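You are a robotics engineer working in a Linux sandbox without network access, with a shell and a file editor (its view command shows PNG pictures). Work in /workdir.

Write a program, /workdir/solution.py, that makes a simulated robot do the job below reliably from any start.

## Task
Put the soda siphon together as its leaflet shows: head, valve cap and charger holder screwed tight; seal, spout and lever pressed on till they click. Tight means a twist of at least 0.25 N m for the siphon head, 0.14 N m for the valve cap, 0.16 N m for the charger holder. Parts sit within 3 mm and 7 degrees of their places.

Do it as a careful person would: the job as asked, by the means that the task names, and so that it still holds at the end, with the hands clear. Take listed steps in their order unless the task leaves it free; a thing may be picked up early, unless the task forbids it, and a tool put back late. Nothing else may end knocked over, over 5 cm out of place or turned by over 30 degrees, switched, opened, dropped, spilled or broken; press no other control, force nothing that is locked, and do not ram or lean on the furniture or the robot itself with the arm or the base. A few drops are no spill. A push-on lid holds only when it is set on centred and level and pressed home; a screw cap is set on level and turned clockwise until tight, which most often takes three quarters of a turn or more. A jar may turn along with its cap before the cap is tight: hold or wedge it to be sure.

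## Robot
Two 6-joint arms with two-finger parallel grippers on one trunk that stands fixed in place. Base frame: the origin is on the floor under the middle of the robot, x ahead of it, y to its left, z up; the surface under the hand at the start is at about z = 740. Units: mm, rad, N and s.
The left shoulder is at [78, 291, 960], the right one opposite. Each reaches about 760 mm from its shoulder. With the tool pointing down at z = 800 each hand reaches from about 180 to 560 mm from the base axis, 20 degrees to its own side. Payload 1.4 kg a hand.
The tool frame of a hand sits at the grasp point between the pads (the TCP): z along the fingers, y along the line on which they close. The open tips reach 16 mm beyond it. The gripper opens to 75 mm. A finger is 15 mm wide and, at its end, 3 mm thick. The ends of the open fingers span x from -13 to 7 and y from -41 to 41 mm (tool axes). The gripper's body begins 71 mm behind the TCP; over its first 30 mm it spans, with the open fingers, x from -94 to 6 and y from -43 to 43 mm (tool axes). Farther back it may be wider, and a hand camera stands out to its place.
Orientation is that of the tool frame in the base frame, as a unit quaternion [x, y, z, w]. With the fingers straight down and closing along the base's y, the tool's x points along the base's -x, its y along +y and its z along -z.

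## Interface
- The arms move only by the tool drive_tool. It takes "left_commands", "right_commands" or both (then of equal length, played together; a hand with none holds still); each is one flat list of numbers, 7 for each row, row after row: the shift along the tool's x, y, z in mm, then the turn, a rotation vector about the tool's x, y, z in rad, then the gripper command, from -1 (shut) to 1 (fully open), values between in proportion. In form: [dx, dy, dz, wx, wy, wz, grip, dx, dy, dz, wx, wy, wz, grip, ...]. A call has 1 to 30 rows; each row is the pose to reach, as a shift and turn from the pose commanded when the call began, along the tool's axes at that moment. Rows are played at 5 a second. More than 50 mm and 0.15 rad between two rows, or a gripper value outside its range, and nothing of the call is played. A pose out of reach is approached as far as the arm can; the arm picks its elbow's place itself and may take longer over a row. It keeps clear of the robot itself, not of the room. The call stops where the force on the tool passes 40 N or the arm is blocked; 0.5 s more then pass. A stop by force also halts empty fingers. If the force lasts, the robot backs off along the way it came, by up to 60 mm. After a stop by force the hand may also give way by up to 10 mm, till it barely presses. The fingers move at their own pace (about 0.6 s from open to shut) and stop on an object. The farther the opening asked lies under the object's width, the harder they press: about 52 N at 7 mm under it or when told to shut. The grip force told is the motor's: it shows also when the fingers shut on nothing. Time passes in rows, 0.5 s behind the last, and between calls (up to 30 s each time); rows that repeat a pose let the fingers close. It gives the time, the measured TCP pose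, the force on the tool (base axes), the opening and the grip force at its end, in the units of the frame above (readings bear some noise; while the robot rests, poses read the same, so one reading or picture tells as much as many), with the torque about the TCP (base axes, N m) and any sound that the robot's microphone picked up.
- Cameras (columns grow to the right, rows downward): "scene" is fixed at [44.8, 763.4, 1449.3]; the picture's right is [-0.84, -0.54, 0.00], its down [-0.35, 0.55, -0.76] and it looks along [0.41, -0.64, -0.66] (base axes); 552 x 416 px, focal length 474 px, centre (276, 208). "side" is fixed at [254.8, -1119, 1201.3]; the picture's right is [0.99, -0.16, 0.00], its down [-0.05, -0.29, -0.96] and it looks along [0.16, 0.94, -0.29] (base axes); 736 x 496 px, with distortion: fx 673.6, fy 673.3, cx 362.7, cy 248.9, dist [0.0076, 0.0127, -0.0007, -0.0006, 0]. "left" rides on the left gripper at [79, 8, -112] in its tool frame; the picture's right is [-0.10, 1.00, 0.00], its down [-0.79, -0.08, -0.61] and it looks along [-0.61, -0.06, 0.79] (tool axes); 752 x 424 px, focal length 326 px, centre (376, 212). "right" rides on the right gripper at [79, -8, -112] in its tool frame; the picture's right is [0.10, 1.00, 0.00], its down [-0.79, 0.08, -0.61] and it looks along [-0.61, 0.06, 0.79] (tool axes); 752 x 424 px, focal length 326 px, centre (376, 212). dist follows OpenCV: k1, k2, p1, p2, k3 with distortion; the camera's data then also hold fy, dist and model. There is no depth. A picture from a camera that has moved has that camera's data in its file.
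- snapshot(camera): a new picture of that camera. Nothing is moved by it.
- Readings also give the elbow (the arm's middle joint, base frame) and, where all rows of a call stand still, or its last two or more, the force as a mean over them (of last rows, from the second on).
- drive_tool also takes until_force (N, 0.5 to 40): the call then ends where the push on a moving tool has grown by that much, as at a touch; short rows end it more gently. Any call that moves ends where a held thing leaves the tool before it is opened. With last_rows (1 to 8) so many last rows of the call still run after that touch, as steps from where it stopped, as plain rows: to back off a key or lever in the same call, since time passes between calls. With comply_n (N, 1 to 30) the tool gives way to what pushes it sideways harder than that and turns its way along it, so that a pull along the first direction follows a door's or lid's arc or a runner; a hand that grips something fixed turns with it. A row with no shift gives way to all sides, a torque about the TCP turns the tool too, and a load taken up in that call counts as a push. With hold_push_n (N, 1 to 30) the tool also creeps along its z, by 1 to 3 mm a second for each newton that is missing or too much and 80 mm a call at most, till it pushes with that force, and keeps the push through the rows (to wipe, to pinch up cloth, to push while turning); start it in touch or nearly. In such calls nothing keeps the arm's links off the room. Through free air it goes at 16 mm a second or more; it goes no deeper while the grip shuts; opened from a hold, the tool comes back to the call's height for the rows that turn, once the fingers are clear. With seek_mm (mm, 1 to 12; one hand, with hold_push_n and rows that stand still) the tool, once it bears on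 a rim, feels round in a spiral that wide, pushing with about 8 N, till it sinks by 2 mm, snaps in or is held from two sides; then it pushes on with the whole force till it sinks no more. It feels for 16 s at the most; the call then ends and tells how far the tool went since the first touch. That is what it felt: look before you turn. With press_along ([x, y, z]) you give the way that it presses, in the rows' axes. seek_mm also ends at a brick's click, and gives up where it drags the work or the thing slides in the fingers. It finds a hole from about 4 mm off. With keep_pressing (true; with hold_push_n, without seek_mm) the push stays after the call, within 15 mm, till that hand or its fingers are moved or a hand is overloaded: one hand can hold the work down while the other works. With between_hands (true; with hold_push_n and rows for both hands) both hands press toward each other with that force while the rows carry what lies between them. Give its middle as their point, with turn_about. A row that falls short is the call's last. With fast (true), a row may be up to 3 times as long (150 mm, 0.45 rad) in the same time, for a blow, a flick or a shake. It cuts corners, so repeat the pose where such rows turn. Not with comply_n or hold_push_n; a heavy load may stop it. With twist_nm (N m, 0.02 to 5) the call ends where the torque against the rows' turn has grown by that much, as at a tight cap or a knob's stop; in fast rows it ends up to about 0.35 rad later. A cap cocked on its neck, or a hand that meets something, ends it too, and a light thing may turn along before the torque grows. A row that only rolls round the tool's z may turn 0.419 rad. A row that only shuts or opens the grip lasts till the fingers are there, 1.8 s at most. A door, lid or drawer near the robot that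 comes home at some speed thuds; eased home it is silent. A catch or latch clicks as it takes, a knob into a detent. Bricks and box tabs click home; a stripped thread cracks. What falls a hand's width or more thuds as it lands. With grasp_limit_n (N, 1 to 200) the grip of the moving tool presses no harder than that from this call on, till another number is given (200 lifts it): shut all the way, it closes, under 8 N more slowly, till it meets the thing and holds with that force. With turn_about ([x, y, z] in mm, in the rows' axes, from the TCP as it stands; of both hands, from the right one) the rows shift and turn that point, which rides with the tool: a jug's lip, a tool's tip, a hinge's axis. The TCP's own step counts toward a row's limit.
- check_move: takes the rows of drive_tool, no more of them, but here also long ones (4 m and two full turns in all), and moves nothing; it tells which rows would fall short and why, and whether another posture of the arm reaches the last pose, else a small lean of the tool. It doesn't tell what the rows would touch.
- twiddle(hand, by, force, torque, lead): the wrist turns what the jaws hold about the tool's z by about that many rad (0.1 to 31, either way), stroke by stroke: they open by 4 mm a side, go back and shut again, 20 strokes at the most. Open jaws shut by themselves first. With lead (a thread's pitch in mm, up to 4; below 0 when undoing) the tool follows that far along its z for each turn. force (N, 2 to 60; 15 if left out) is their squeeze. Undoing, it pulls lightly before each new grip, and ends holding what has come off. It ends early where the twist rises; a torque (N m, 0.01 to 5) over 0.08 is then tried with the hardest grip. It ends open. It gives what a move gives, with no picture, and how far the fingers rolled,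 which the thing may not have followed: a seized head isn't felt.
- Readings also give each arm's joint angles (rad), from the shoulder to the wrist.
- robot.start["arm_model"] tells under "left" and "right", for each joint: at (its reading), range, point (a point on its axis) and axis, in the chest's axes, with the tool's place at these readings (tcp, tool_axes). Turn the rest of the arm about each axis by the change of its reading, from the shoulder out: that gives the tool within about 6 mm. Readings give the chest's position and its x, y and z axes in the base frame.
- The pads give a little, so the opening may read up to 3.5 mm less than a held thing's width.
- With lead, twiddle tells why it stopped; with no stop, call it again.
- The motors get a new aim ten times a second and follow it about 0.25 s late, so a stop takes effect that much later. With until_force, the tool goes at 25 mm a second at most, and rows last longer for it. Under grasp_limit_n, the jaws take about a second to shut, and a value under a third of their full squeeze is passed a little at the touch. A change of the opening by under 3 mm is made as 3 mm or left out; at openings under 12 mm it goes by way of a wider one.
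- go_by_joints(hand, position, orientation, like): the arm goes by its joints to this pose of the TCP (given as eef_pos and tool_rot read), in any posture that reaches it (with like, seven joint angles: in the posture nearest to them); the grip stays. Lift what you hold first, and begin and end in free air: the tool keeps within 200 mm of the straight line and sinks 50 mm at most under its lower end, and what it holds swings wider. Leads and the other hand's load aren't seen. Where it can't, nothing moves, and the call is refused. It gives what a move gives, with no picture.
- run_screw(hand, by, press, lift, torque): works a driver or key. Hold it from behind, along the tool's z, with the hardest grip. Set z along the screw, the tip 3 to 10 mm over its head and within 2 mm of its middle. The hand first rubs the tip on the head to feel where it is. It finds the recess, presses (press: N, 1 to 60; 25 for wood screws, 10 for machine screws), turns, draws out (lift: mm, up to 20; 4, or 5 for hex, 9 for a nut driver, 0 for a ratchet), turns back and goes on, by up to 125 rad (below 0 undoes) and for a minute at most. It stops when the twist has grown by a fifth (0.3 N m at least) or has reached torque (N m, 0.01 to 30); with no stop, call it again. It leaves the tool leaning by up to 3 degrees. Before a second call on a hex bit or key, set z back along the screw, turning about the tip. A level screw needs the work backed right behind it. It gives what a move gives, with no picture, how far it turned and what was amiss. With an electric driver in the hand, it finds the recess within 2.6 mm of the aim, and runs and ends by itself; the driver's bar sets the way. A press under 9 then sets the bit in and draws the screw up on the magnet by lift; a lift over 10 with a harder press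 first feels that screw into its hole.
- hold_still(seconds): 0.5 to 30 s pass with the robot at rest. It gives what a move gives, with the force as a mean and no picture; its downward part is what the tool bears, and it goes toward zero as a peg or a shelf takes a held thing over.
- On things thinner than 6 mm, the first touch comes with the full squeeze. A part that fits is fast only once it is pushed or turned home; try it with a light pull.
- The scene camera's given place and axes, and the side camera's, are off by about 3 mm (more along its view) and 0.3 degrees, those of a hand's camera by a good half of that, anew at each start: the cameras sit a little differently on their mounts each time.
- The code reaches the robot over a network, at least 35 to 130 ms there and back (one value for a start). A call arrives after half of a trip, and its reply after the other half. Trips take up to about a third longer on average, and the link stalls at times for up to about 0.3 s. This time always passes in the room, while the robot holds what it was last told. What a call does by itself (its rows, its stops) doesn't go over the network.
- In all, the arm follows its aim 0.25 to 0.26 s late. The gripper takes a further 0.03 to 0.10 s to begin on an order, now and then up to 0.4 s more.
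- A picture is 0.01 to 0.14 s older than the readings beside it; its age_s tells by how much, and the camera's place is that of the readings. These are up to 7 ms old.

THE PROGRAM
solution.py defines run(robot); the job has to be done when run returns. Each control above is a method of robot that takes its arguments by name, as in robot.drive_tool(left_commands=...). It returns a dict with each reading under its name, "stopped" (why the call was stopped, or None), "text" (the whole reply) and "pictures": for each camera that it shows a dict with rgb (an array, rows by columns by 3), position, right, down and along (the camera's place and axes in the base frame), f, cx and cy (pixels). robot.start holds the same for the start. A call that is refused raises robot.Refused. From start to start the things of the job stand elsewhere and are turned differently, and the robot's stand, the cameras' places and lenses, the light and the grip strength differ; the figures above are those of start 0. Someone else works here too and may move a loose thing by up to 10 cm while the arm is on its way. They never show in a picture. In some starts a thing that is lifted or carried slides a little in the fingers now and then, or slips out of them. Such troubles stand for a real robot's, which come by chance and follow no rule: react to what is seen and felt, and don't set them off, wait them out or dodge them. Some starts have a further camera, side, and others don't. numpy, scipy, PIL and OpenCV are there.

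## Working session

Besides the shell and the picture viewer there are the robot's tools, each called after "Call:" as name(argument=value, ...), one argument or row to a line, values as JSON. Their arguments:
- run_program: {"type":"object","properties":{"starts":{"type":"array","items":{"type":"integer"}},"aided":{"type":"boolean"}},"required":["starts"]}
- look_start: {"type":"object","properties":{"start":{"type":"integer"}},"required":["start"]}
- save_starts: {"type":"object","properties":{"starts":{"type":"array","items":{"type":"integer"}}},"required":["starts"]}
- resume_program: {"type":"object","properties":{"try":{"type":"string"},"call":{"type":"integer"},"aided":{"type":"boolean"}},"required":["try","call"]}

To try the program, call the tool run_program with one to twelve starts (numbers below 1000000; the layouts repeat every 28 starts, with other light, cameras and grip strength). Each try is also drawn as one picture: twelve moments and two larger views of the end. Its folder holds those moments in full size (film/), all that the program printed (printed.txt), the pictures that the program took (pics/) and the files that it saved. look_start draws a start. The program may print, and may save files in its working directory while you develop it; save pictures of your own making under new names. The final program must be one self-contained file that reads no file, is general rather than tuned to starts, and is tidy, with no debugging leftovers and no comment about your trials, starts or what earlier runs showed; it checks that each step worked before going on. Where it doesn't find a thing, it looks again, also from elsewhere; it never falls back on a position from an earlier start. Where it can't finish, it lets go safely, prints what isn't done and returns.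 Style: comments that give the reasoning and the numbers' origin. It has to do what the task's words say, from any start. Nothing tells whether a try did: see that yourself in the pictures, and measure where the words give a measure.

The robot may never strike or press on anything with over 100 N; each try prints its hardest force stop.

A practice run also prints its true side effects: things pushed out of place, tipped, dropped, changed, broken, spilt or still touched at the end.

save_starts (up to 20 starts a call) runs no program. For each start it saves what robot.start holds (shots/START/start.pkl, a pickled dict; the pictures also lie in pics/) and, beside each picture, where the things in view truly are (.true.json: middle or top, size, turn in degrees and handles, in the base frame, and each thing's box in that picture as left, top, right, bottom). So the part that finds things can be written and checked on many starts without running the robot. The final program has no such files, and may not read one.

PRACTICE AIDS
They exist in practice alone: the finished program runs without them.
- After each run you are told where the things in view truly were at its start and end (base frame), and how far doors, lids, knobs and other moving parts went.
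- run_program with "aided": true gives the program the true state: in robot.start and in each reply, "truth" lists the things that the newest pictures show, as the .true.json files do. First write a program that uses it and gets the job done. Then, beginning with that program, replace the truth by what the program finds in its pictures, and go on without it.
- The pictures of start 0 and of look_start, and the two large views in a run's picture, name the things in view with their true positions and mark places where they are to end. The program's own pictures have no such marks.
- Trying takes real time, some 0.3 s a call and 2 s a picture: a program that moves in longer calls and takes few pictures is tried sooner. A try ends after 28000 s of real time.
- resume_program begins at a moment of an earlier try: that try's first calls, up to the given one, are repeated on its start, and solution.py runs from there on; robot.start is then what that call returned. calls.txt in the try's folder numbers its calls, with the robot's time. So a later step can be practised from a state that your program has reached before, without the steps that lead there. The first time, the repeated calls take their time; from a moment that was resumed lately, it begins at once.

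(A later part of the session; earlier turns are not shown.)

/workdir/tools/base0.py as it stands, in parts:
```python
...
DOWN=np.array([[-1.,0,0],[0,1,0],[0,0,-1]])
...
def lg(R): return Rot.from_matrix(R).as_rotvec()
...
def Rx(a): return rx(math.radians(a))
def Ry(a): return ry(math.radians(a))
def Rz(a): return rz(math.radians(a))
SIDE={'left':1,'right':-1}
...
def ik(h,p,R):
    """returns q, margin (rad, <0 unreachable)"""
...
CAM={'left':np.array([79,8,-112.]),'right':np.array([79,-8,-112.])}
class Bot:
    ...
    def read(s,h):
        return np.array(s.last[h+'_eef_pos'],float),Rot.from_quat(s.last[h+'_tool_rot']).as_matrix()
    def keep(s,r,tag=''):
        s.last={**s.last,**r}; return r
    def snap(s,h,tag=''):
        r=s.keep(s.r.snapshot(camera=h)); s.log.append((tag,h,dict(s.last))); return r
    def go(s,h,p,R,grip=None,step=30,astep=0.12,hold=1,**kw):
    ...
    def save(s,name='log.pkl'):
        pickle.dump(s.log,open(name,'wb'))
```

View /workdir/view/a.png

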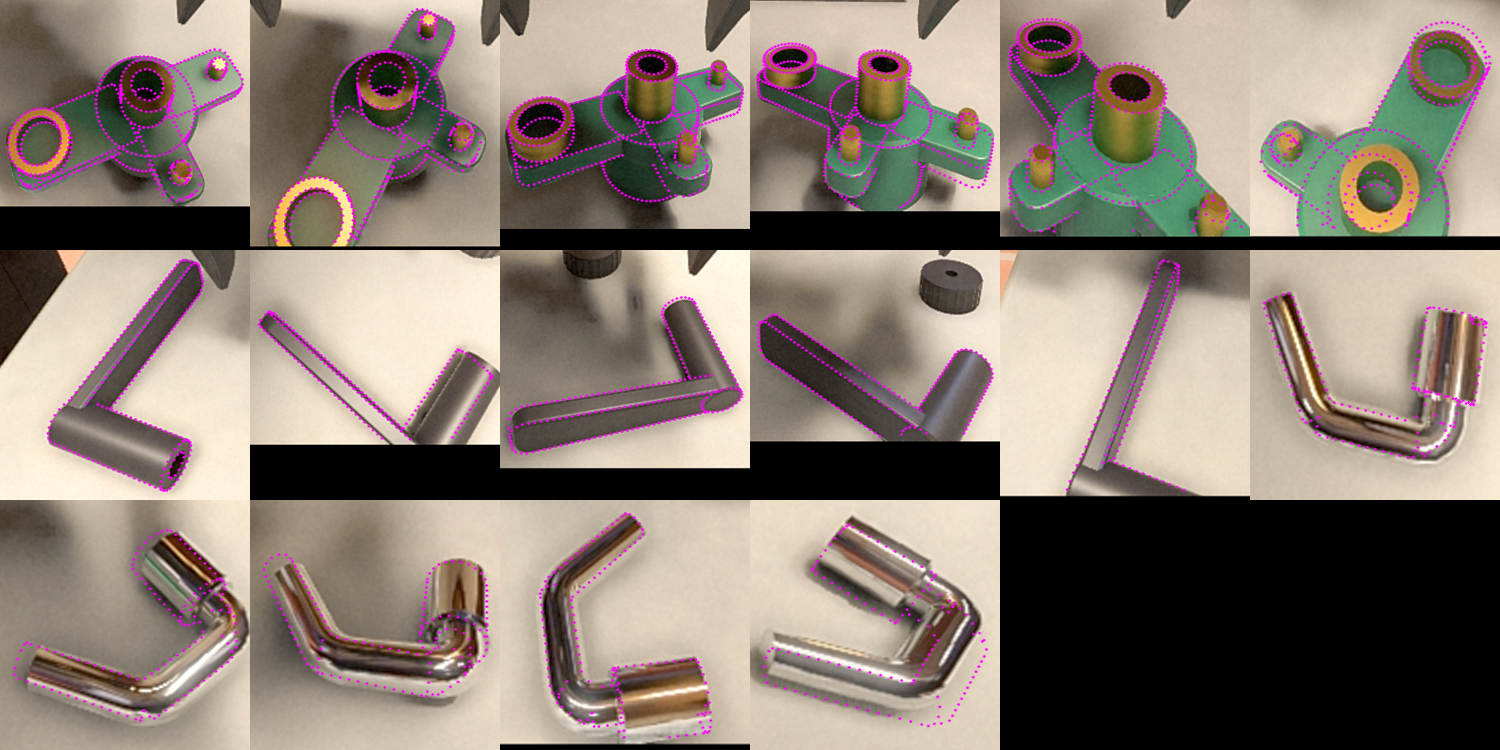

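```bash
cd /workdir; cat tools/base0.py > solution.py; cat >> solution.py <<'E'
def run(robot):
    b=Bot(robot); rng=np.random.default_rng(1)
    T={t['name']:np.array(t['centre']) for t in robot.start['truth'] if 'centre' in t}
    mid=np.mean([T[n] for n in ('neck collar','siphon head','valve cap','neck gasket','siphon bottle') if n in T],axis=0); mid[2]=740
    for h,o in (('left','right'),('right','left')):
        b.go(o,[300,450*SIDE[o],1020],Rz(40*SIDE[o])@Ry(-10)@DOWN)
        k=0; poses=[]
        while k<20:
            p=np.array([rng.uniform(280,560),SIDE[h]*rng.uniform(-20,450),rng.uniform(975,1040)])
            R=Rz(rng.uniform(-130,130))@Rx(rng.uniform(-25,25))@Ry(-rng.uniform(-25,35))@DOWN
            if ik(h,p,R)[1]<0.12: continue
            c=p+R@CAM[h]; d=R@[-.33,0,.94]; g=c+d*(740-c[2])/d[2]
            if np.linalg.norm(g-mid)>170 or c[2]<1000: continue
            k+=1; poses.append((p,R))
        poses+=poses[:4][::-1]+poses[2:0:-1]
        for p,R in poses:
            try:
                r=b.keep(robot.go_by_joints(hand=h,position=p.tolist(),orientation=Rot.from_matrix(R).as_quat().tolist()))
                b.cmd[h]=(p,R); print(h,b.read(h)[0]-p,np.degrees(lg(b.read(h)[1]@R.T)),r['time_s'])
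                b.snap(h,'cal')
            except robot.Refused as e: print('refused',e)
    b.save()
E

```

```text
(no output)
```

Call:
run_program(
  starts=[13,19],
  aided=true,
)

```text
start 13: the program ran to its end; ended at 73 s after 106 calls; force stops 0; side effects: none; picture: runs/008_start13/film.png
truly, at the start (base frame, mm): siphon bottle middle [512.0, -115.0, 832.0], turned -107.0 degrees; neck collar middle [464.0, 234.0, 744.0], turned 60.0 degrees; level sleeve middle [307.0, 373.0, 769.0], turned -75.0 degrees; riser tube middle [581.0, 161.0, 750.0], turned 3.0 degrees; neck gasket middle [382.0, 479.0, 743.0], turned -8.0 degrees; valve piston middle [363.0, -3.0, 758.0], turned 90.0 degrees; valve spring middle [386.0, -136.0, 746.0], turned -150.0 degrees; gas charger middle [380.0, 350.0, 772.0], turned -60.0 degrees; siphon head middle [265.0, 173.0, 771.0], turned -176.0 degrees; valve cap middle [355.0, -59.0, 747.0], turned 54.0 degrees; inlet seal middle [372.0, -220.0, 745.0], turned -72.0 degrees; charger holder middle [469.0, 143.0, 756.0], turned 107.0 degrees; siphon spout middle [226.0, 62.0, 747.0], turned -106.0 degrees; siphon lever middle [246.0, -66.0, 749.0], turned 100.0 degrees
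truly, at the end (base frame, mm): siphon bottle middle [512.0, -115.0, 832.0], turned -107.0 degrees; neck collar middle [464.0, 234.0, 744.0], turned 60.0 degrees; level sleeve middle [307.0, 373.0, 769.0], turned -75.0 degrees; riser tube middle [581.0, 161.0, 750.0], turned 3.0 degrees; neck gasket middle [382.0, 479.0, 743.0], turned -8.0 degrees; valve piston middle [363.0, -3.0, 758.0], turned 90.0 degrees; valve spring middle [386.0, -136.0, 746.0], turned -150.0 degrees; gas charger middle [380.0, 350.0, 772.0], turned -60.0 degrees; siphon head middle [265.0, 173.0, 771.0], turned -176.0 degrees; valve cap middle [355.0, -59.0, 747.0], turned 54.0 degrees; inlet seal middle [372.0, -220.0, 745.0], turned -72.0 degrees; charger holder middle [469.0, 143.0, 756.0], turned 107.0 degrees; siphon spout middle [226.0, 62.0, 747.0], turned -106.0 degrees; siphon lever middle [246.0, -66.0, 749.0], turned 100.0 degrees; draining block middle [476.0, 390.0, 759.0], turned -90.0 degrees
 -1.27] [ 0.21  0.51 -0.46] 9.4
left [0.03 0.18 0.02] [ 0.16 -0.01  0.49] 10.6
left [-0.21  0.71 -0.31] [ 0.28  0.06 -0.39] 11.8
left [ 0.29 -0.56  0.65] [-0.23 -0.46 -0.22] 12.7
left [-0.4  -1.05 -0.33] [-0.14  0.13  0.28] 14.1
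left [ 0.31 -0.04  0.29] [-0.1  -0.18 -0.34] 15.2
left [-0.47 -0.01  0.04] [-0.05  0.36 -0.28] 16.3
left [-0.75  0.35  0.09] [ 0.09  0.32 -0.31] 17.4
left [ 0.18  0.05 -0.19] [ 0.32 -0.61 -0.51] 18.6
left [-0.12 -0.81  0.59] [-0.58 -0.15  0.02] 20.0
left [ 0.15  0.31 -0.17] [ 0.35  0.03 -0.13] 21.1
left [-1.29  0.34  0.56] [0.05 0.08 0.23] 22.6
left [-0.51 -0.29  0.42] [-0.23  0.43 -0.54] 24.2
left [-0.56 -1.04  0.33] [-0.5   0.07 -0.47] 25.5
left [-0.09  0.95 -0.1 ] [-0.01  0.42  0.49] 27.3
left [-0.01 -0.71  0.52] [-0.08 -0.06 -0.48] 28.9
left [0.98 0.46 0.24] [ 0.28 -0.18  0.09] 29.9
left [ 0.07 -0.78  0.07] [-0.16 -0.09  0.53] 31.2
left [0.74 0.53 0.68] [ 0.47 -0.08  0.29] 32.7
left [ 1.07  0.18 -0.95] [ 0.12 -0.13 -0.47] 34.0
left [-0.23 -0.48 -0.43] [-0.24  0.14 -0.28] 35.0
left [1.74 0.33 0.78] [ 0.2  -0.39  0.41] 36.4
left to [ 300.  450. 1020.] err [ 1.6  0.3 -0.8] [-0.25  0.15 -0.34] F [2.3, 1.0, -0.6] [-0.02, -0.05, 0.02] t 38.8
right [ 1.96 -0.74  0.36] [-0.08 -0.64  0.17] 40.4
right [-0.37  0.47 -1.11] [ 0.4   0.43 -0.38] 41.7
right [-1.43 -1.1   0.23] [-0.03  0.32  0.35] 42.9
right [-0.55 -0.34 -0.36] [-0.29  0.42  0.63] 44.1
right [ 0.1  -1.28 -0.33] [-0.15 -0.39  0.26] 45.2
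right [-0.2  -0.84 -0.81] [-0.21  0.47 -0.25] 46.9
right [0.18 0.64 0.61] [ 0.28 -0.06  0.15] 48.8
right [-1.61  0.28  1.25] [ 0.    0.42 -0.19] 49.9
right [ 2.5   0.1  -0.48] [-0.22 -0.39 -0.22] 51.0
right [-0.09  0.49 -0.02] [0.42 0.18 0.31] 52.3
right [-0.05 -1.09 -1.02] [-0.23  0.43 -0.34] 53.7
right [ 0.29  0.9  -0.07] [-0.04  0.22  0.64] 54.9
right [-0.79 -1.   -0.2 ] [-0.32 -0.2   0.15] 56.0
right [ 0.98 -0.24 -0.36] [-0.2  -0.33  0.31] 57.5
right [-0.45  0.04  0.28] [ 0.24  0.26 -0.32] 58.6
right [ 0.18 -0.59  0.07] [-0.47 -0.31 -0.28] 60.0
right [ 0.19 -0.96 -1.17] [-0.36 -0.1   0.26] 61.0
right [0.17 1.23 0.26] [ 0.44 -0.15 -0.2 ] 61.9
right [-1.03  0.62 -1.14] [-0.2   0.46  0.21] 63.6
right [ 0.85 -0.81  0.66] [-0.44 -0.13 -0.33] 65.7
right [-0.65 -0.04  0.24] [-0.13  0.35  0.53] 67.4
right [ 0.27 -0.3   0.33] [-0.13 -0.11 -0.28] 68.7
right [ 1.63  0.17 -0.11] [ 0.02 -0.69 -0.39] 69.8
right [ 0.36 -0.34  0.06] [-0.38 -0.46  0.08] 71.2
right [-0.43  0.8  -0.87] [-0.06  0.66 -0.34] 72.2
right [ 2.03 -0.53 -0.01] [-0.17 -0.32 -0.35] 73.3

start 19: the program ran to its end; ended at 70 s after 106 calls; force stops 0; side effects: none; picture: runs/008_start19/film.png
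truly, at the start (base frame, mm): siphon bottle middle [369.0, 155.0, 832.0], turned -176.0 degrees; neck collar middle [421.0, -68.0, 744.0], turned 155.0 degrees; level sleeve middle [564.0, 34.0, 769.0], turned 1.0 degrees; riser tube middle [381.0, 300.0, 750.0], turned 38.0 degrees; neck gasket middle [327.0, 321.0, 743.0], turned -162.0 degrees; valve piston middle [539.0, -38.0, 758.0], turned 74.0 degrees; valve spring middle [329.0, -256.0, 746.0], turned 44.0 degrees; gas charger middle [503.0, -27.0, 772.0], turned 137.0 degrees; siphon head middle [555.0, -209.0, 771.0], turned -15.0 degrees; valve cap middle [574.0, -314.0, 747.0], turned 50.0 degrees; inlet seal middle [455.0, -251.0, 745.0], turned -170.0 degrees; charger holder middle [343.0, -167.0, 756.0], turned 137.0 degrees; siphon spout middle [313.0, -59.0, 747.0], turned -59.0 degrees; siphon lever middle [407.0, -328.0, 749.0], turned 89.0 degrees; draining block middle [526.0, 190.0, 759.0], turned -90.0 degrees; walnut fudge bar middle [426.0, 560.0, 748.0], turned 4.0 degrees
truly, at the end (base frame, mm): siphon bottle middle [369.0, 155.0, 832.0], turned -176.0 degrees; neck collar middle [421.0, -68.0, 744.0], turned 155.0 degrees; level sleeve middle [564.0, 34.0, 769.0], turned 1.0 degrees; riser tube middle [381.0, 300.0, 750.0], turned 38.0 degrees; neck gasket middle [327.0, 321.0, 743.0], turned -162.0 degrees; valve piston middle [539.0, -38.0, 758.0], turned 74.0 degrees; valve spring middle [329.0, -256.0, 746.0], turned 44.0 degrees; gas charger middle [503.0, -27.0, 772.0], turned 137.0 degrees; siphon head middle [555.0, -209.0, 771.0], turned -15.0 degrees; valve cap middle [574.0, -314.0, 747.0], turned 50.0 degrees; inlet seal middle [455.0, -251.0, 745.0], turned -170.0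 degrees; charger holder middle [343.0, -167.0, 756.0], turned 137.0 degrees; siphon spout middle [313.0, -59.0, 747.0], turned -59.0 degrees; siphon lever middle [407.0, -328.0, 749.0], turned 89.0 degrees; walnut fudge bar middle [426.0, 560.0, 748.0], turned 4.0 degrees; brown mailer right inner wall middle [384.0, 689.0, 741.0], turned to 0.0 degrees (shut 90.0, open 0.0)
truly, parts that move: brown mailer right inner wall turns from 90 (shut) to 0 (open) degrees: 0 at the start, 0 to 0 on the way, 0 at the end
.38] 6.2
left [0.89 0.11 0.09] [ 0.42 -0.7  -0.47] 7.6
left [-0.09 -0.54  0.79] [-0.5   0.03  0.21] 8.9
left [-0.29  0.53 -0.62] [0.12 0.13 0.46] 10.1
left [ 0.05 -0.05  0.19] [-0.12  0.19 -0.36] 11.3
left [0.88 0.19 0.39] [-0.06 -0.64  0.18] 12.6
left [-0.46  0.49 -0.79] [0.38 0.43 0.22] 13.9
left [ 0.96 -1.15 -0.21] [-0.23  0.03 -0.17] 15.3
left [-0.31  0.4  -0.02] [0.33 0.35 0.29] 16.7
left [ 1.58  0.61 -0.04] [ 0.19 -0.27 -0.37] 17.7
left [-1.15 -0.43 -0.27] [-0.34  0.25  0.18] 18.9
left [ 0.04 -0.14  1.14] [-0.31 -0.17 -0.15] 20.8
left [-0.77  0.98 -1.21] [0.13 0.33 0.15] 22.4
left [ 0.75  0.5  -0.75] [-0.05 -0.01  0.42] 23.6
left [0.4  0.49 0.13] [ 0.01 -0.38  0.05] 24.8
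left [-0.19  0.8  -0.61] [ 0.04  0.22 -0.21] 26.3
left [-1.29  0.85 -0.84] [ 0.24  0.56 -0.53] 27.2
left [-0.68  0.53 -0.47] [ 0.24  0.38 -0.09] 28.4
left [ 0.87 -0.38  0.37] [-0.14 -0.18  0.16] 29.5
left [ 0.47  0.48 -0.25] [0.28 0.04 0.44] 30.6
left [-0.37  0.81 -0.87] [0.4  0.19 0.17] 31.6
left [-0.43 -0.38 -0.03] [-0.1   0.22 -0.26] 32.7
left [-0.13  0.48 -1.05] [0.27 0.02 0.29] 33.7
left to [ 300.  450. 1020.] err [2.8 2.  1.3] [-0.12 -0.17 -0.45] F [-3.7, -1.7, -2.4] [0.01, -0.07, -0.08] t 37.1
right [ 0.25  0.54 -0.24] [0.08 0.27 0.13] 38.7
right [-0.72 -0.27 -0.29] [ 0.11  0.36 -0.39] 40.0
right [ 1.38  0.04 -0.69] [-0.09 -0.14 -0.25] 41.0
right [-0.81 -1.26  0.12] [-0.18  0.1  -0.05] 42.3
right [ 0.4  -1.18 -0.63] [-0.24 -0.41  0.38] 43.4
right [-0.7  -0.64 -0.61] [-0.43  0.38 -0.4 ] 45.1
right [-0.01  0.41 -0.31] [ 0.31 -0.32  0.35] 46.2
right [ 0.05 -0.98 -0.27] [-0.23 -0.06  0.28] 47.8
right [0.36 0.31 0.11] [ 0.12 -0.24  0.32] 49.0
right [ 0.58  0.04 -1.09] [-0.55  0.18 -0.33] 50.1
right [-0.85  0.31 -0.89] [-0.35  0.35  0.52] 51.2
right [ 1.47 -0.43 -0.17] [-0.04 -0.3   0.1 ] 52.3
right [0.09 0.58 0.05] [ 0.07 -0.07 -0.01] 53.6
right [ 0.96  1.51 -0.62] [ 0.27 -0.41  0.46] 54.6
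right [-0.84  0.69 -0.14] [-0.    0.43 -0.24] 56.1
right [-0.1  -0.45  0.11] [-0.14 -0.39  0.09] 57.3
right [ 0.19 -0.99  0.36] [-0.44  0.24 -0.06] 58.5
right [ 0.9  -0.7  -0.28] [-0.31 -0.11 -0.59] 59.5
right [ 0.61  0.39 -0.22] [0.58 0.13 0.34] 60.8
right [-0.11 -0.89 -1.09] [-0.49 -0.06  0.13] 62.1
right [-0.41 -0.96  0.02] [-0.08  0.27 -0.28] 63.6
right [ 0.38  0.54 -0.29] [ 0.42  0.09 -0.12] 64.8
right [-0.82  0.03  0.51] [0.29 0.06 0.49] 65.9
right [ 1.25  0.24 -0.44] [-0.36 -0.1   0.08] 67.2
right [-0.62  0.14  0.41] [ 0.31  0.04 -0.39] 68.8
right [-0.22 -0.17  0.51] [0.04 0.12 0.44] 69.8
```

```bash
cd /workdir; ls runs; grep -c refused runs/*13/printed.txt
```

```text
003_start0
004_start0
005_start0
007_start13
008_start13
008_start19
runs/007_start13/printed.txt:0
runs/008_start13/printed.txt:0
```

```bash
cd /workdir && ls -la . src tools runs
```

```text
.:
total 48
drwxr-xr-x  9 agent agent 4096 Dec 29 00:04 .
drwxr-xr-x 22 root  root  4096 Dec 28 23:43 ..
drwxr-xr-x  2 agent agent 4096 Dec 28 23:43 pics
drwxr-xr-x  8 agent agent 4096 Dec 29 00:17 runs
drwxr-xr-x 42 agent agent 4096 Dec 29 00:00 shots
-rw-r--r--  1 agent agent 4849 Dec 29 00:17 solution.py
drwxr-xr-x  2 agent agent 4096 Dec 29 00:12 src
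drwxr-xr-x  3 agent agent 4096 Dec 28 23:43 start0
drwxr-xr-x  2 agent agent 4096 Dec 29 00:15 tools
drwxr-xr-x  2 agent agent 4096 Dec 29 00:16 view

runs:
total 32
drwxr-xr-x 8 agent agent 4096 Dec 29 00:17 .
drwxr-xr-x 9 agent agent 4096 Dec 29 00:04 ..
drwxr-xr-x 4 agent agent 4096 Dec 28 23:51 003_start0
drwxr-xr-x 4 agent agent 4096 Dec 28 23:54 004_start0
drwxr-xr-x 4 agent agent 4096 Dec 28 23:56 005_start0
drwxr-xr-x 4 agent agent 4096 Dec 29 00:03 007_start13
drwxr-xr-x 4 agent agent 4096 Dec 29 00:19 008_start13
drwxr-xr-x 4 agent agent 4096 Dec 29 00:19 008_start19

src:
total 24
drwxr-xr-x 2 agent agent  4096 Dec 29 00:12 .
drwxr-xr-x 9 agent agent  4096 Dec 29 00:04 ..
-rw-r--r-- 1 agent agent 10525 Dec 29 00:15 a_geometry.py
-rw-r--r-- 1 agent agent   661 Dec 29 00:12 b_parts.py

tools:
total 64
drwxr-xr-x 2 agent agent 4096 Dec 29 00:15 .
drwxr-xr-x 9 agent agent 4096 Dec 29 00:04 ..
-rw-r--r-- 1 agent agent 3586 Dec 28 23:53 base0.py
-rw-r--r-- 1 agent agent 1107 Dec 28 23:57 crops.py
-rw-r--r-- 1 agent agent 3109 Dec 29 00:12 fit0.py
-rw-r--r-- 1 agent agent 4234 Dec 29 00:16 fit1.py
-rw-r--r-- 1 agent agent  464 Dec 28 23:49 geo.py
-rw-r--r-- 1 agent agent 1957 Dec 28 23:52 kin.py
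-rw-r--r-- 1 agent agent  819 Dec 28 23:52 kin_probe.py
-rw-r--r-- 1 agent agent  788 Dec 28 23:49 lay.py
-rw-r--r-- 1 agent agent   61 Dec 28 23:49 lay2.py
-rw-r--r-- 1 agent agent 2771 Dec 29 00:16 pshapes.py
-rw-r--r-- 1 agent agent  885 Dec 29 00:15 rect.py
-rw-r--r-- 1 agent agent  625 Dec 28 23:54 sheet.py
-rw-r--r-- 1 agent agent  515 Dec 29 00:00 truth.py
```

```bash
cd /workdir && cat src/a_geometry.py src/b_parts.py tools/kin.py
```

```text
import math

import cv2
import numpy as np
from scipy.optimize import linear_sum_assignment
from scipy.spatial import ConvexHull


# ---------------------------------------------------------------------------
# Poses: 4 x 4 matrices, in mm
# ---------------------------------------------------------------------------

UP = np.array([0.0, 0.0, 1.0])
TABLE = 740.0  # height of the table, from the task


def unit(v):
    return v / np.linalg.norm(v, axis=-1, keepdims=True)


def rot(vector):
    """Rotation matrix of a rotation vector."""
    return cv2.Rodrigues(np.asarray(vector, float))[0]


def rotvec(R):
    return cv2.Rodrigues(np.ascontiguousarray(R[:3, :3]))[0].ravel()


def pose(p=(0, 0, 0), R=None):
    T = np.eye(4)
    T[:3, 3] = p
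    if R is not None:
        T[:3, :3] = R[:3, :3]
    return T


def turn(axis, degrees):
    """A turn about the x, y or z axis, as a pose."""
    c, s = math.cos(math.radians(degrees)), math.sin(math.radians(degrees))
    i, j = {"x": (1, 2), "y": (2, 0), "z": (0, 1)}[axis]
    T = np.eye(4)
    T[i, i], T[i, j], T[j, i], T[j, j] = c, -s, s, c
    return T


def shift(x=0.0, y=0.0, z=0.0):
    return pose((x, y, z))


def inv(T):
    return pose(-T[:3, :3].T @ T[:3, 3], T[:3, :3].T)


def apply(T, points):
    return np.asarray(points, float) @ T[:3, :3].T + T[:3, 3]


def nudge(T, d):
    """T shifted by d[:3] and turned about its own origin by d[3:], in the outer axes."""
    return pose(T[:3, 3] + d[:3], rot(d[3:]) @ T[:3, :3])


def gap(A, B):
    """The six numbers d for which nudge(A, d) is B."""
    return np.r_[B[:3, 3] - A[:3, 3], rotvec(B[:3, :3] @ A[:3, :3].T)]


def blend(A, B, share):
    return nudge(A, gap(A, B) * share)


def angle(u, v):
    """Degrees between two directions."""
    return math.degrees(math.atan2(np.linalg.norm(np.cross(u, v)), np.dot(u, v)))


def swing(u, v):
    """The least rotation that takes direction u to direction v."""
    axis = np.cross(u, v)
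    if np.linalg.norm(axis) < 1e-9:
        axis = np.cross(u, (0.6, 0.8, 0.0) if abs(u[2]) > 0.5 else UP)
    return rot(unit(axis) * math.radians(angle(u, v)))


def heading(v):
    return math.degrees(math.atan2(v[1], v[0]))


def wrap(degrees):
    return (degrees + 180) % 360 - 180


# ---------------------------------------------------------------------------
# Shapes: unions of turned profiles and convex blocks
# ---------------------------------------------------------------------------

class Lathe:
    """A profile of (radius, height) corners turned about an axis; it runs from below, outward, up."""

    def __init__(self, colour, profile, at=(0, 0, 0), axis=UP, creases=True):
        self.colour, self.profile = colour, np.array(profile, float)
        self.frame = pose(at, swing(UP, unit(np.array(axis, float))))
        step = np.diff(self.profile, axis=0)
        slope = np.arctan2(step[:, 1], step[:, 0])
        bend = np.abs(wrap(np.degrees(slope - np.roll(slope, 1))))
        # Corners that bend by under 50 degrees are shaded smoothly and show only in the outline.
        self.rings = [(*c, step[i - 1], step[i], creases and bend[i] > 50)
                      for i, c in enumerate(self.profile[:-1]) if c[0] > 0]

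    def cast(self, eye, rays):
        """Distance along each ray to the first of the cone faces."""
        eye = (eye - self.frame[:3, 3]) @ self.frame[:3, :3]
        rays = rays @ self.frame[:3, :3]
        (r0, z0), (dr, dz) = self.profile[:-1].T, np.diff(self.profile, axis=0).T
        oo, od, rise = eye[:2] @ eye[:2], (rays[:, :2] @ eye[:2])[:, None], rays[:, 2:]
        dd = 1 - rise ** 2
        a, b = dz * r0 + dr * (eye[2] - z0), dr * rise
        best = np.full(len(rays), np.inf)
        with np.errstate(invalid="ignore", divide="ignore"):
            root = np.abs(dz) * np.sqrt(dz ** 2 * (od ** 2 - dd * oo) + dd * a * a - 2 * a * b * od + b * b * oo)
            for sign in (-1, 1):
                t = (a * b - dz ** 2 * od + sign * root) / (dz ** 2 * dd - b * b)
                r, z = np.sqrt(oo + t * (2 * od + t * dd)) - r0, eye[2] + t * rise - z0
                along = (r * dr + z * dz) / (dr ** 2 + dz ** 2)
                hit = (t > 0) & (along >= 0) & (along <= 1) & (np.abs(r * dz - z * dr) < 0.01)
                best = np.minimum(best, np.where(hit, t, np.inf).min(axis=1))
        return best

    def edges(self, eye, step):
        """Points and tangents of the rings and of the outline as seen from the eye."""
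        eye = (eye - self.frame[:3, 3]) @ self.frame[:3, :3]
        points, tangents = [np.zeros((0, 3))], [np.zeros((0, 3))]
        for r, z, before, after, crease in self.rings:
            a = np.linspace(0, 2 * np.pi, int(np.clip(2 * np.pi * r / step, 8, 72)), endpoint=False)
            if not crease:
                out, up = eye[0] * np.cos(a) + eye[1] * np.sin(a) - r, eye[2] - z
                a = a[(before[1] * out - before[0] * up) * (after[1] * out - after[0] * up) < 0]
            points.append(np.c_[r * np.cos(a), r * np.sin(a), 0 * a + z])
            tangents.append(np.c_[-np.sin(a), np.cos(a), 0 * a])
        for (r0, z0), (dr, dz) in zip(self.profile, np.diff(self.profile, axis=0)):
            reach, a = dz * math.hypot(eye[0], eye[1]), dz * r0 + dr * (eye[2] - z0)
            if reach > abs(a):
                n = int(np.clip(math.hypot(dr, dz) / step, 1, 40))
                s = (np.arange(n)[:, None] + 0.5) / n
                for sign in (-1, 1):
                    at = math.atan2(eye[1], eye[0]) + sign * math.acos(a / reach)
                    line = np.array([dr * math.cos(at), dr * math.sin(at), dz])
                    points.append([r0 * math.cos(at), r0 * math.sin(at), z0] + s * line)
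                    tangents.append(np.tile(unit(line), (n, 1)))
        return apply(self.frame, np.vstack(points)), np.vstack(tangents) @ self.frame[:3, :3].T

    def skin(self, step):
        """Points all over the surface, at most a step apart."""
        points = []
        for a, b in zip(self.profile, self.profile[1:]):
            for r, z in np.linspace(a, b, int(np.linalg.norm(b - a) / step) + 1, endpoint=False):
                at = np.linspace(0, 2 * np.pi, int(2 * np.pi * r / step) + 3, endpoint=False)
                points.append(np.c_[r * np.cos(at), r * np.sin(at), 0 * at + z])
        return apply(self.frame, np.vstack(points))


class Block:
    """The convex hull of some corners."""

    def __init__(self, colour, corners):
        hull = ConvexHull(np.array(corners, float))
        self.colour, self.corners, self.facets = colour, hull.points, hull.simplices
        self.planes = np.unique(hull.equations.round(5), axis=0)
        self.sides = [(hull.points[np.delete(facet, k)], hull.equations[i], hull.equations[j])
                      for i, facet in enumerate(hull.simplices) for k, j in enumerate(hull.neighbors[i])
                      if i < j and hull.equations[i, :3] @ hull.equations[j, :3] < 0.9999]

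    def cast(self, eye, rays):
        facing = rays @ self.planes[:, :3].T
        with np.errstate(invalid="ignore", divide="ignore"):
            t = -(self.planes @ np.r_[eye, 1]) / facing
        enter, leave = np.where(facing < 0, t, 0).max(axis=1), np.where(facing >= 0, t, np.inf).min(axis=1)
        return np.where((enter > 0) & (enter <= leave), enter, np.inf)

    def edges(self, eye, step):
        points, tangents = [np.zeros((0, 3))], [np.zeros((0, 3))]
        for (a, b), one, other in self.sides:
            outline = (one @ np.r_[eye, 1]) * (other @ np.r_[eye, 1]) < 0
            n = int(min(np.linalg.norm(b - a) / step, 40))
            if n and (outline or one[:3] @ other[:3] < 0.6):
                points.append(a + (np.arange(n)[:, None] + 0.5) / n * (b - a))
                tangents.append(np.tile(unit(b - a), (n, 1)))
        return np.vstack(points), np.vstack(tangents)

    def skin(self, step):
        points = []
        for a, b, c in self.corners[self.facets]:
            n = int(max(np.linalg.norm(b - a), np.linalg.norm(c - a), np.linalg.norm(c - b)) / step) + 1
            i, j = np.triu_indices(n + 1)
            points.append(a + i[:, None] / n * (b - a) + (n - j)[:, None] / n * (c - a))
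        return np.vstack(points)

    def distance(self, points):
        """A lower bound of each point's distance from the block; below zero inside it."""
        return (points @ self.planes[:, :3].T + self.planes[:, 3]).max(axis=1)


def box(colour, x, y, z):
    return Block(colour, [(a, b, c) for a in x for b in y for c in z])


def ring(colour, inner, outer, low, high, at=(0, 0, 0)):
    return Lathe(colour, [(inner, low), (outer, low), (outer, high), (inner, high)] + [(inner, low)] * int(inner > 0), at)


def thinned(points, step):
    """One point of each cell of a grid."""
    return points[np.unique(np.floor(points / step), axis=0, return_index=True)[1]]


class Shape:
    def __init__(self, *solids, step=5.0):
        self.solids = solids
        self.skin = thinned(np.vstack([s.skin(step) for s in solids]), step * 0.7)
        self.middle = (self.skin.min(axis=0) + self.skin.max(axis=0)) / 2
        self.radius = np.linalg.norm(self.skin - self.middle, axis=1).max() + 1

    def cast(self, T, eye, rays):
        """For rays from the eye to this shape at pose T: the distance to it, and its colour there."""
        eye, rays = (eye - T[:3, 3]) @ T[:3, :3], rays @ T[:3, :3]
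        depth, colour = np.full(len(rays), np.inf), np.zeros(len(rays), int)
        to = self.middle - eye
        near = np.flatnonzero(to @ to - np.maximum(rays @ to, 0) ** 2 < self.radius ** 2)
        if len(near):
            t = np.array([s.cast(eye, rays[near]) for s in self.solids])
            depth[near] = t.min(axis=0)
            colour[near] = np.array([s.colour for s in self.solids])[t.argmin(axis=0)] * np.isfinite(depth[near])
        return depth, colour

    def edges(self, T, eye, step):
        """Edge points and tangents in the shape's own frame, hidden ones included."""
        found = [s.edges((eye - T[:3, 3]) @ T[:3, :3], step) for s in self.solids]
        return np.vstack([p for p, _ in found]), np.vstack([t for _, t in found])


def cast(bodies, eye, rays):
    """Distance and colour of the nearest of some (shape, pose) bodies along each ray."""
    depth, colour = np.full(len(rays), np.inf), np.zeros(len(rays), int)
    for shape, T in bodies:
        d, c = shape.cast(T, eye, rays)
        colour = np.where(d < depth, c, colour)
        depth = np.minimum(d, depth)
    return depth, colour


# ---------------------------------------------------------------------------
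# The parts. Each is drawn upright as it is fitted, its origin at the middle of its lower end.
# Sizes (mm) were measured by fitting these outlines to close pictures from several sides.
# ---------------------------------------------------------------------------

NOTHING, BLUE, RED, ORANGE, YELLOW, BRASS, GREEN, BLACK, WHITE, SLATE, METAL, WOOD, ROBOT = range(13)


def tube(colour, radius, a, b):
    """A round rod from a to b."""
    length = math.dist(a, b)
    return Lathe(colour, [(0, 0), (radius, 0), (radius, length), (0, length)], a, np.subtract(b, a), creases=False)
import numpy as np, math
from scipy.spatial.transform import Rotation as Rot
np.set_printoptions(precision=2, suppress=True, linewidth=200)
DOWN=np.array([[-1.,0,0],[0,1,0],[0,0,-1]])
def rv(v): return Rot.from_rotvec(v).as_matrix()
def lg(R): return Rot.from_matrix(R).as_rotvec()
def rx(a): c,s=math.cos(a),math.sin(a); return np.array([[1,0,0],[0,c,-s],[0,s,c]])
def ry(a): c,s=math.cos(a),math.sin(a); return np.array([[c,0,s],[0,1,0],[-s,0,c]])
def rz(a): c,s=math.cos(a),math.sin(a); return np.array([[c,-s,0],[s,c,0],[0,0,1]])
def Rx(a): return rx(math.radians(a))
def Ry(a): return ry(math.radians(a))
def Rz(a): return rz(math.radians(a))
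SIDE={'left':1,'right':-1}
LO=np.array([-2.583,-1.536,0.035,-1.536,0.035,-2.059]);HI=np.array([3.019,2.059,3.054,1.536,3.107,2.059])
def fk(h,q,full=False):
    s=SIDE[h]; q1,q2,q3,q4,q5,q6=q
    R=rz(-s*q1); b=np.array([60,300.*s,960]); j2=b+R@[20,0,0]
    R2=R@ry(q2); el=j2+R2@[0,0,264]
    R3=R2@ry(q3-np.pi/2); j4=el+R3@[245,0,60]
    R4=R3@ry(q4-np.pi/2); w=j4+R4@[0,0,-74]
    R5=R4@rx(s*(q5-np.pi/2)); R6=R5@rz(s*q6)@DOWN
    p=w+R6@[44,0,166.3]
    if full: return p,R6,[b,j2,el,j4,w],[-s*np.array([0,0,1.]),R[:,1],R[:,1],R[:,1],s*R4[:,0],s*R5[:,2]]
    return p,R6
LF=math.hypot(245,60); AF=math.atan2(60,245)
def ik(h,p,R):
    """returns q, margin (rad, <0 unreachable)"""
    s=SIDE[h]; w=p-R@[44,0,166.3]-[60,300.*s,960]
    a=math.atan2(w[1],w[0]); M=rz(-a)@R@DOWN
    # M = ry(t) rx(b) rz(c)
    b=math.asin(max(-1,min(1,-M[1,2]))); t=math.atan2(M[0,2],M[2,2]); c=math.atan2(M[1,0],M[1,1])
    x=math.hypot(w[0],w[1])-20+74*math.sin(t); z=w[2]+74*math.cos(t)
    d=math.hypot(x,z); cs=(d*d-264**2-LF**2)/(2*264*LF)
    if abs(cs)>1: return None,-(d-264-LF)/100 if cs>1 else -1
    e=math.acos(cs)
    q2=math.atan2(x,z)-math.atan2(LF*math.sin(e),264+LF*math.cos(e))
    q3=e+AF
    q4=t-q2-q3+np.pi
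    q=np.array([-s*a,q2,q3,q4,np.pi/2+s*b,s*c])
    return q,min((q-LO).min(),(HI-q).min(),e)
```

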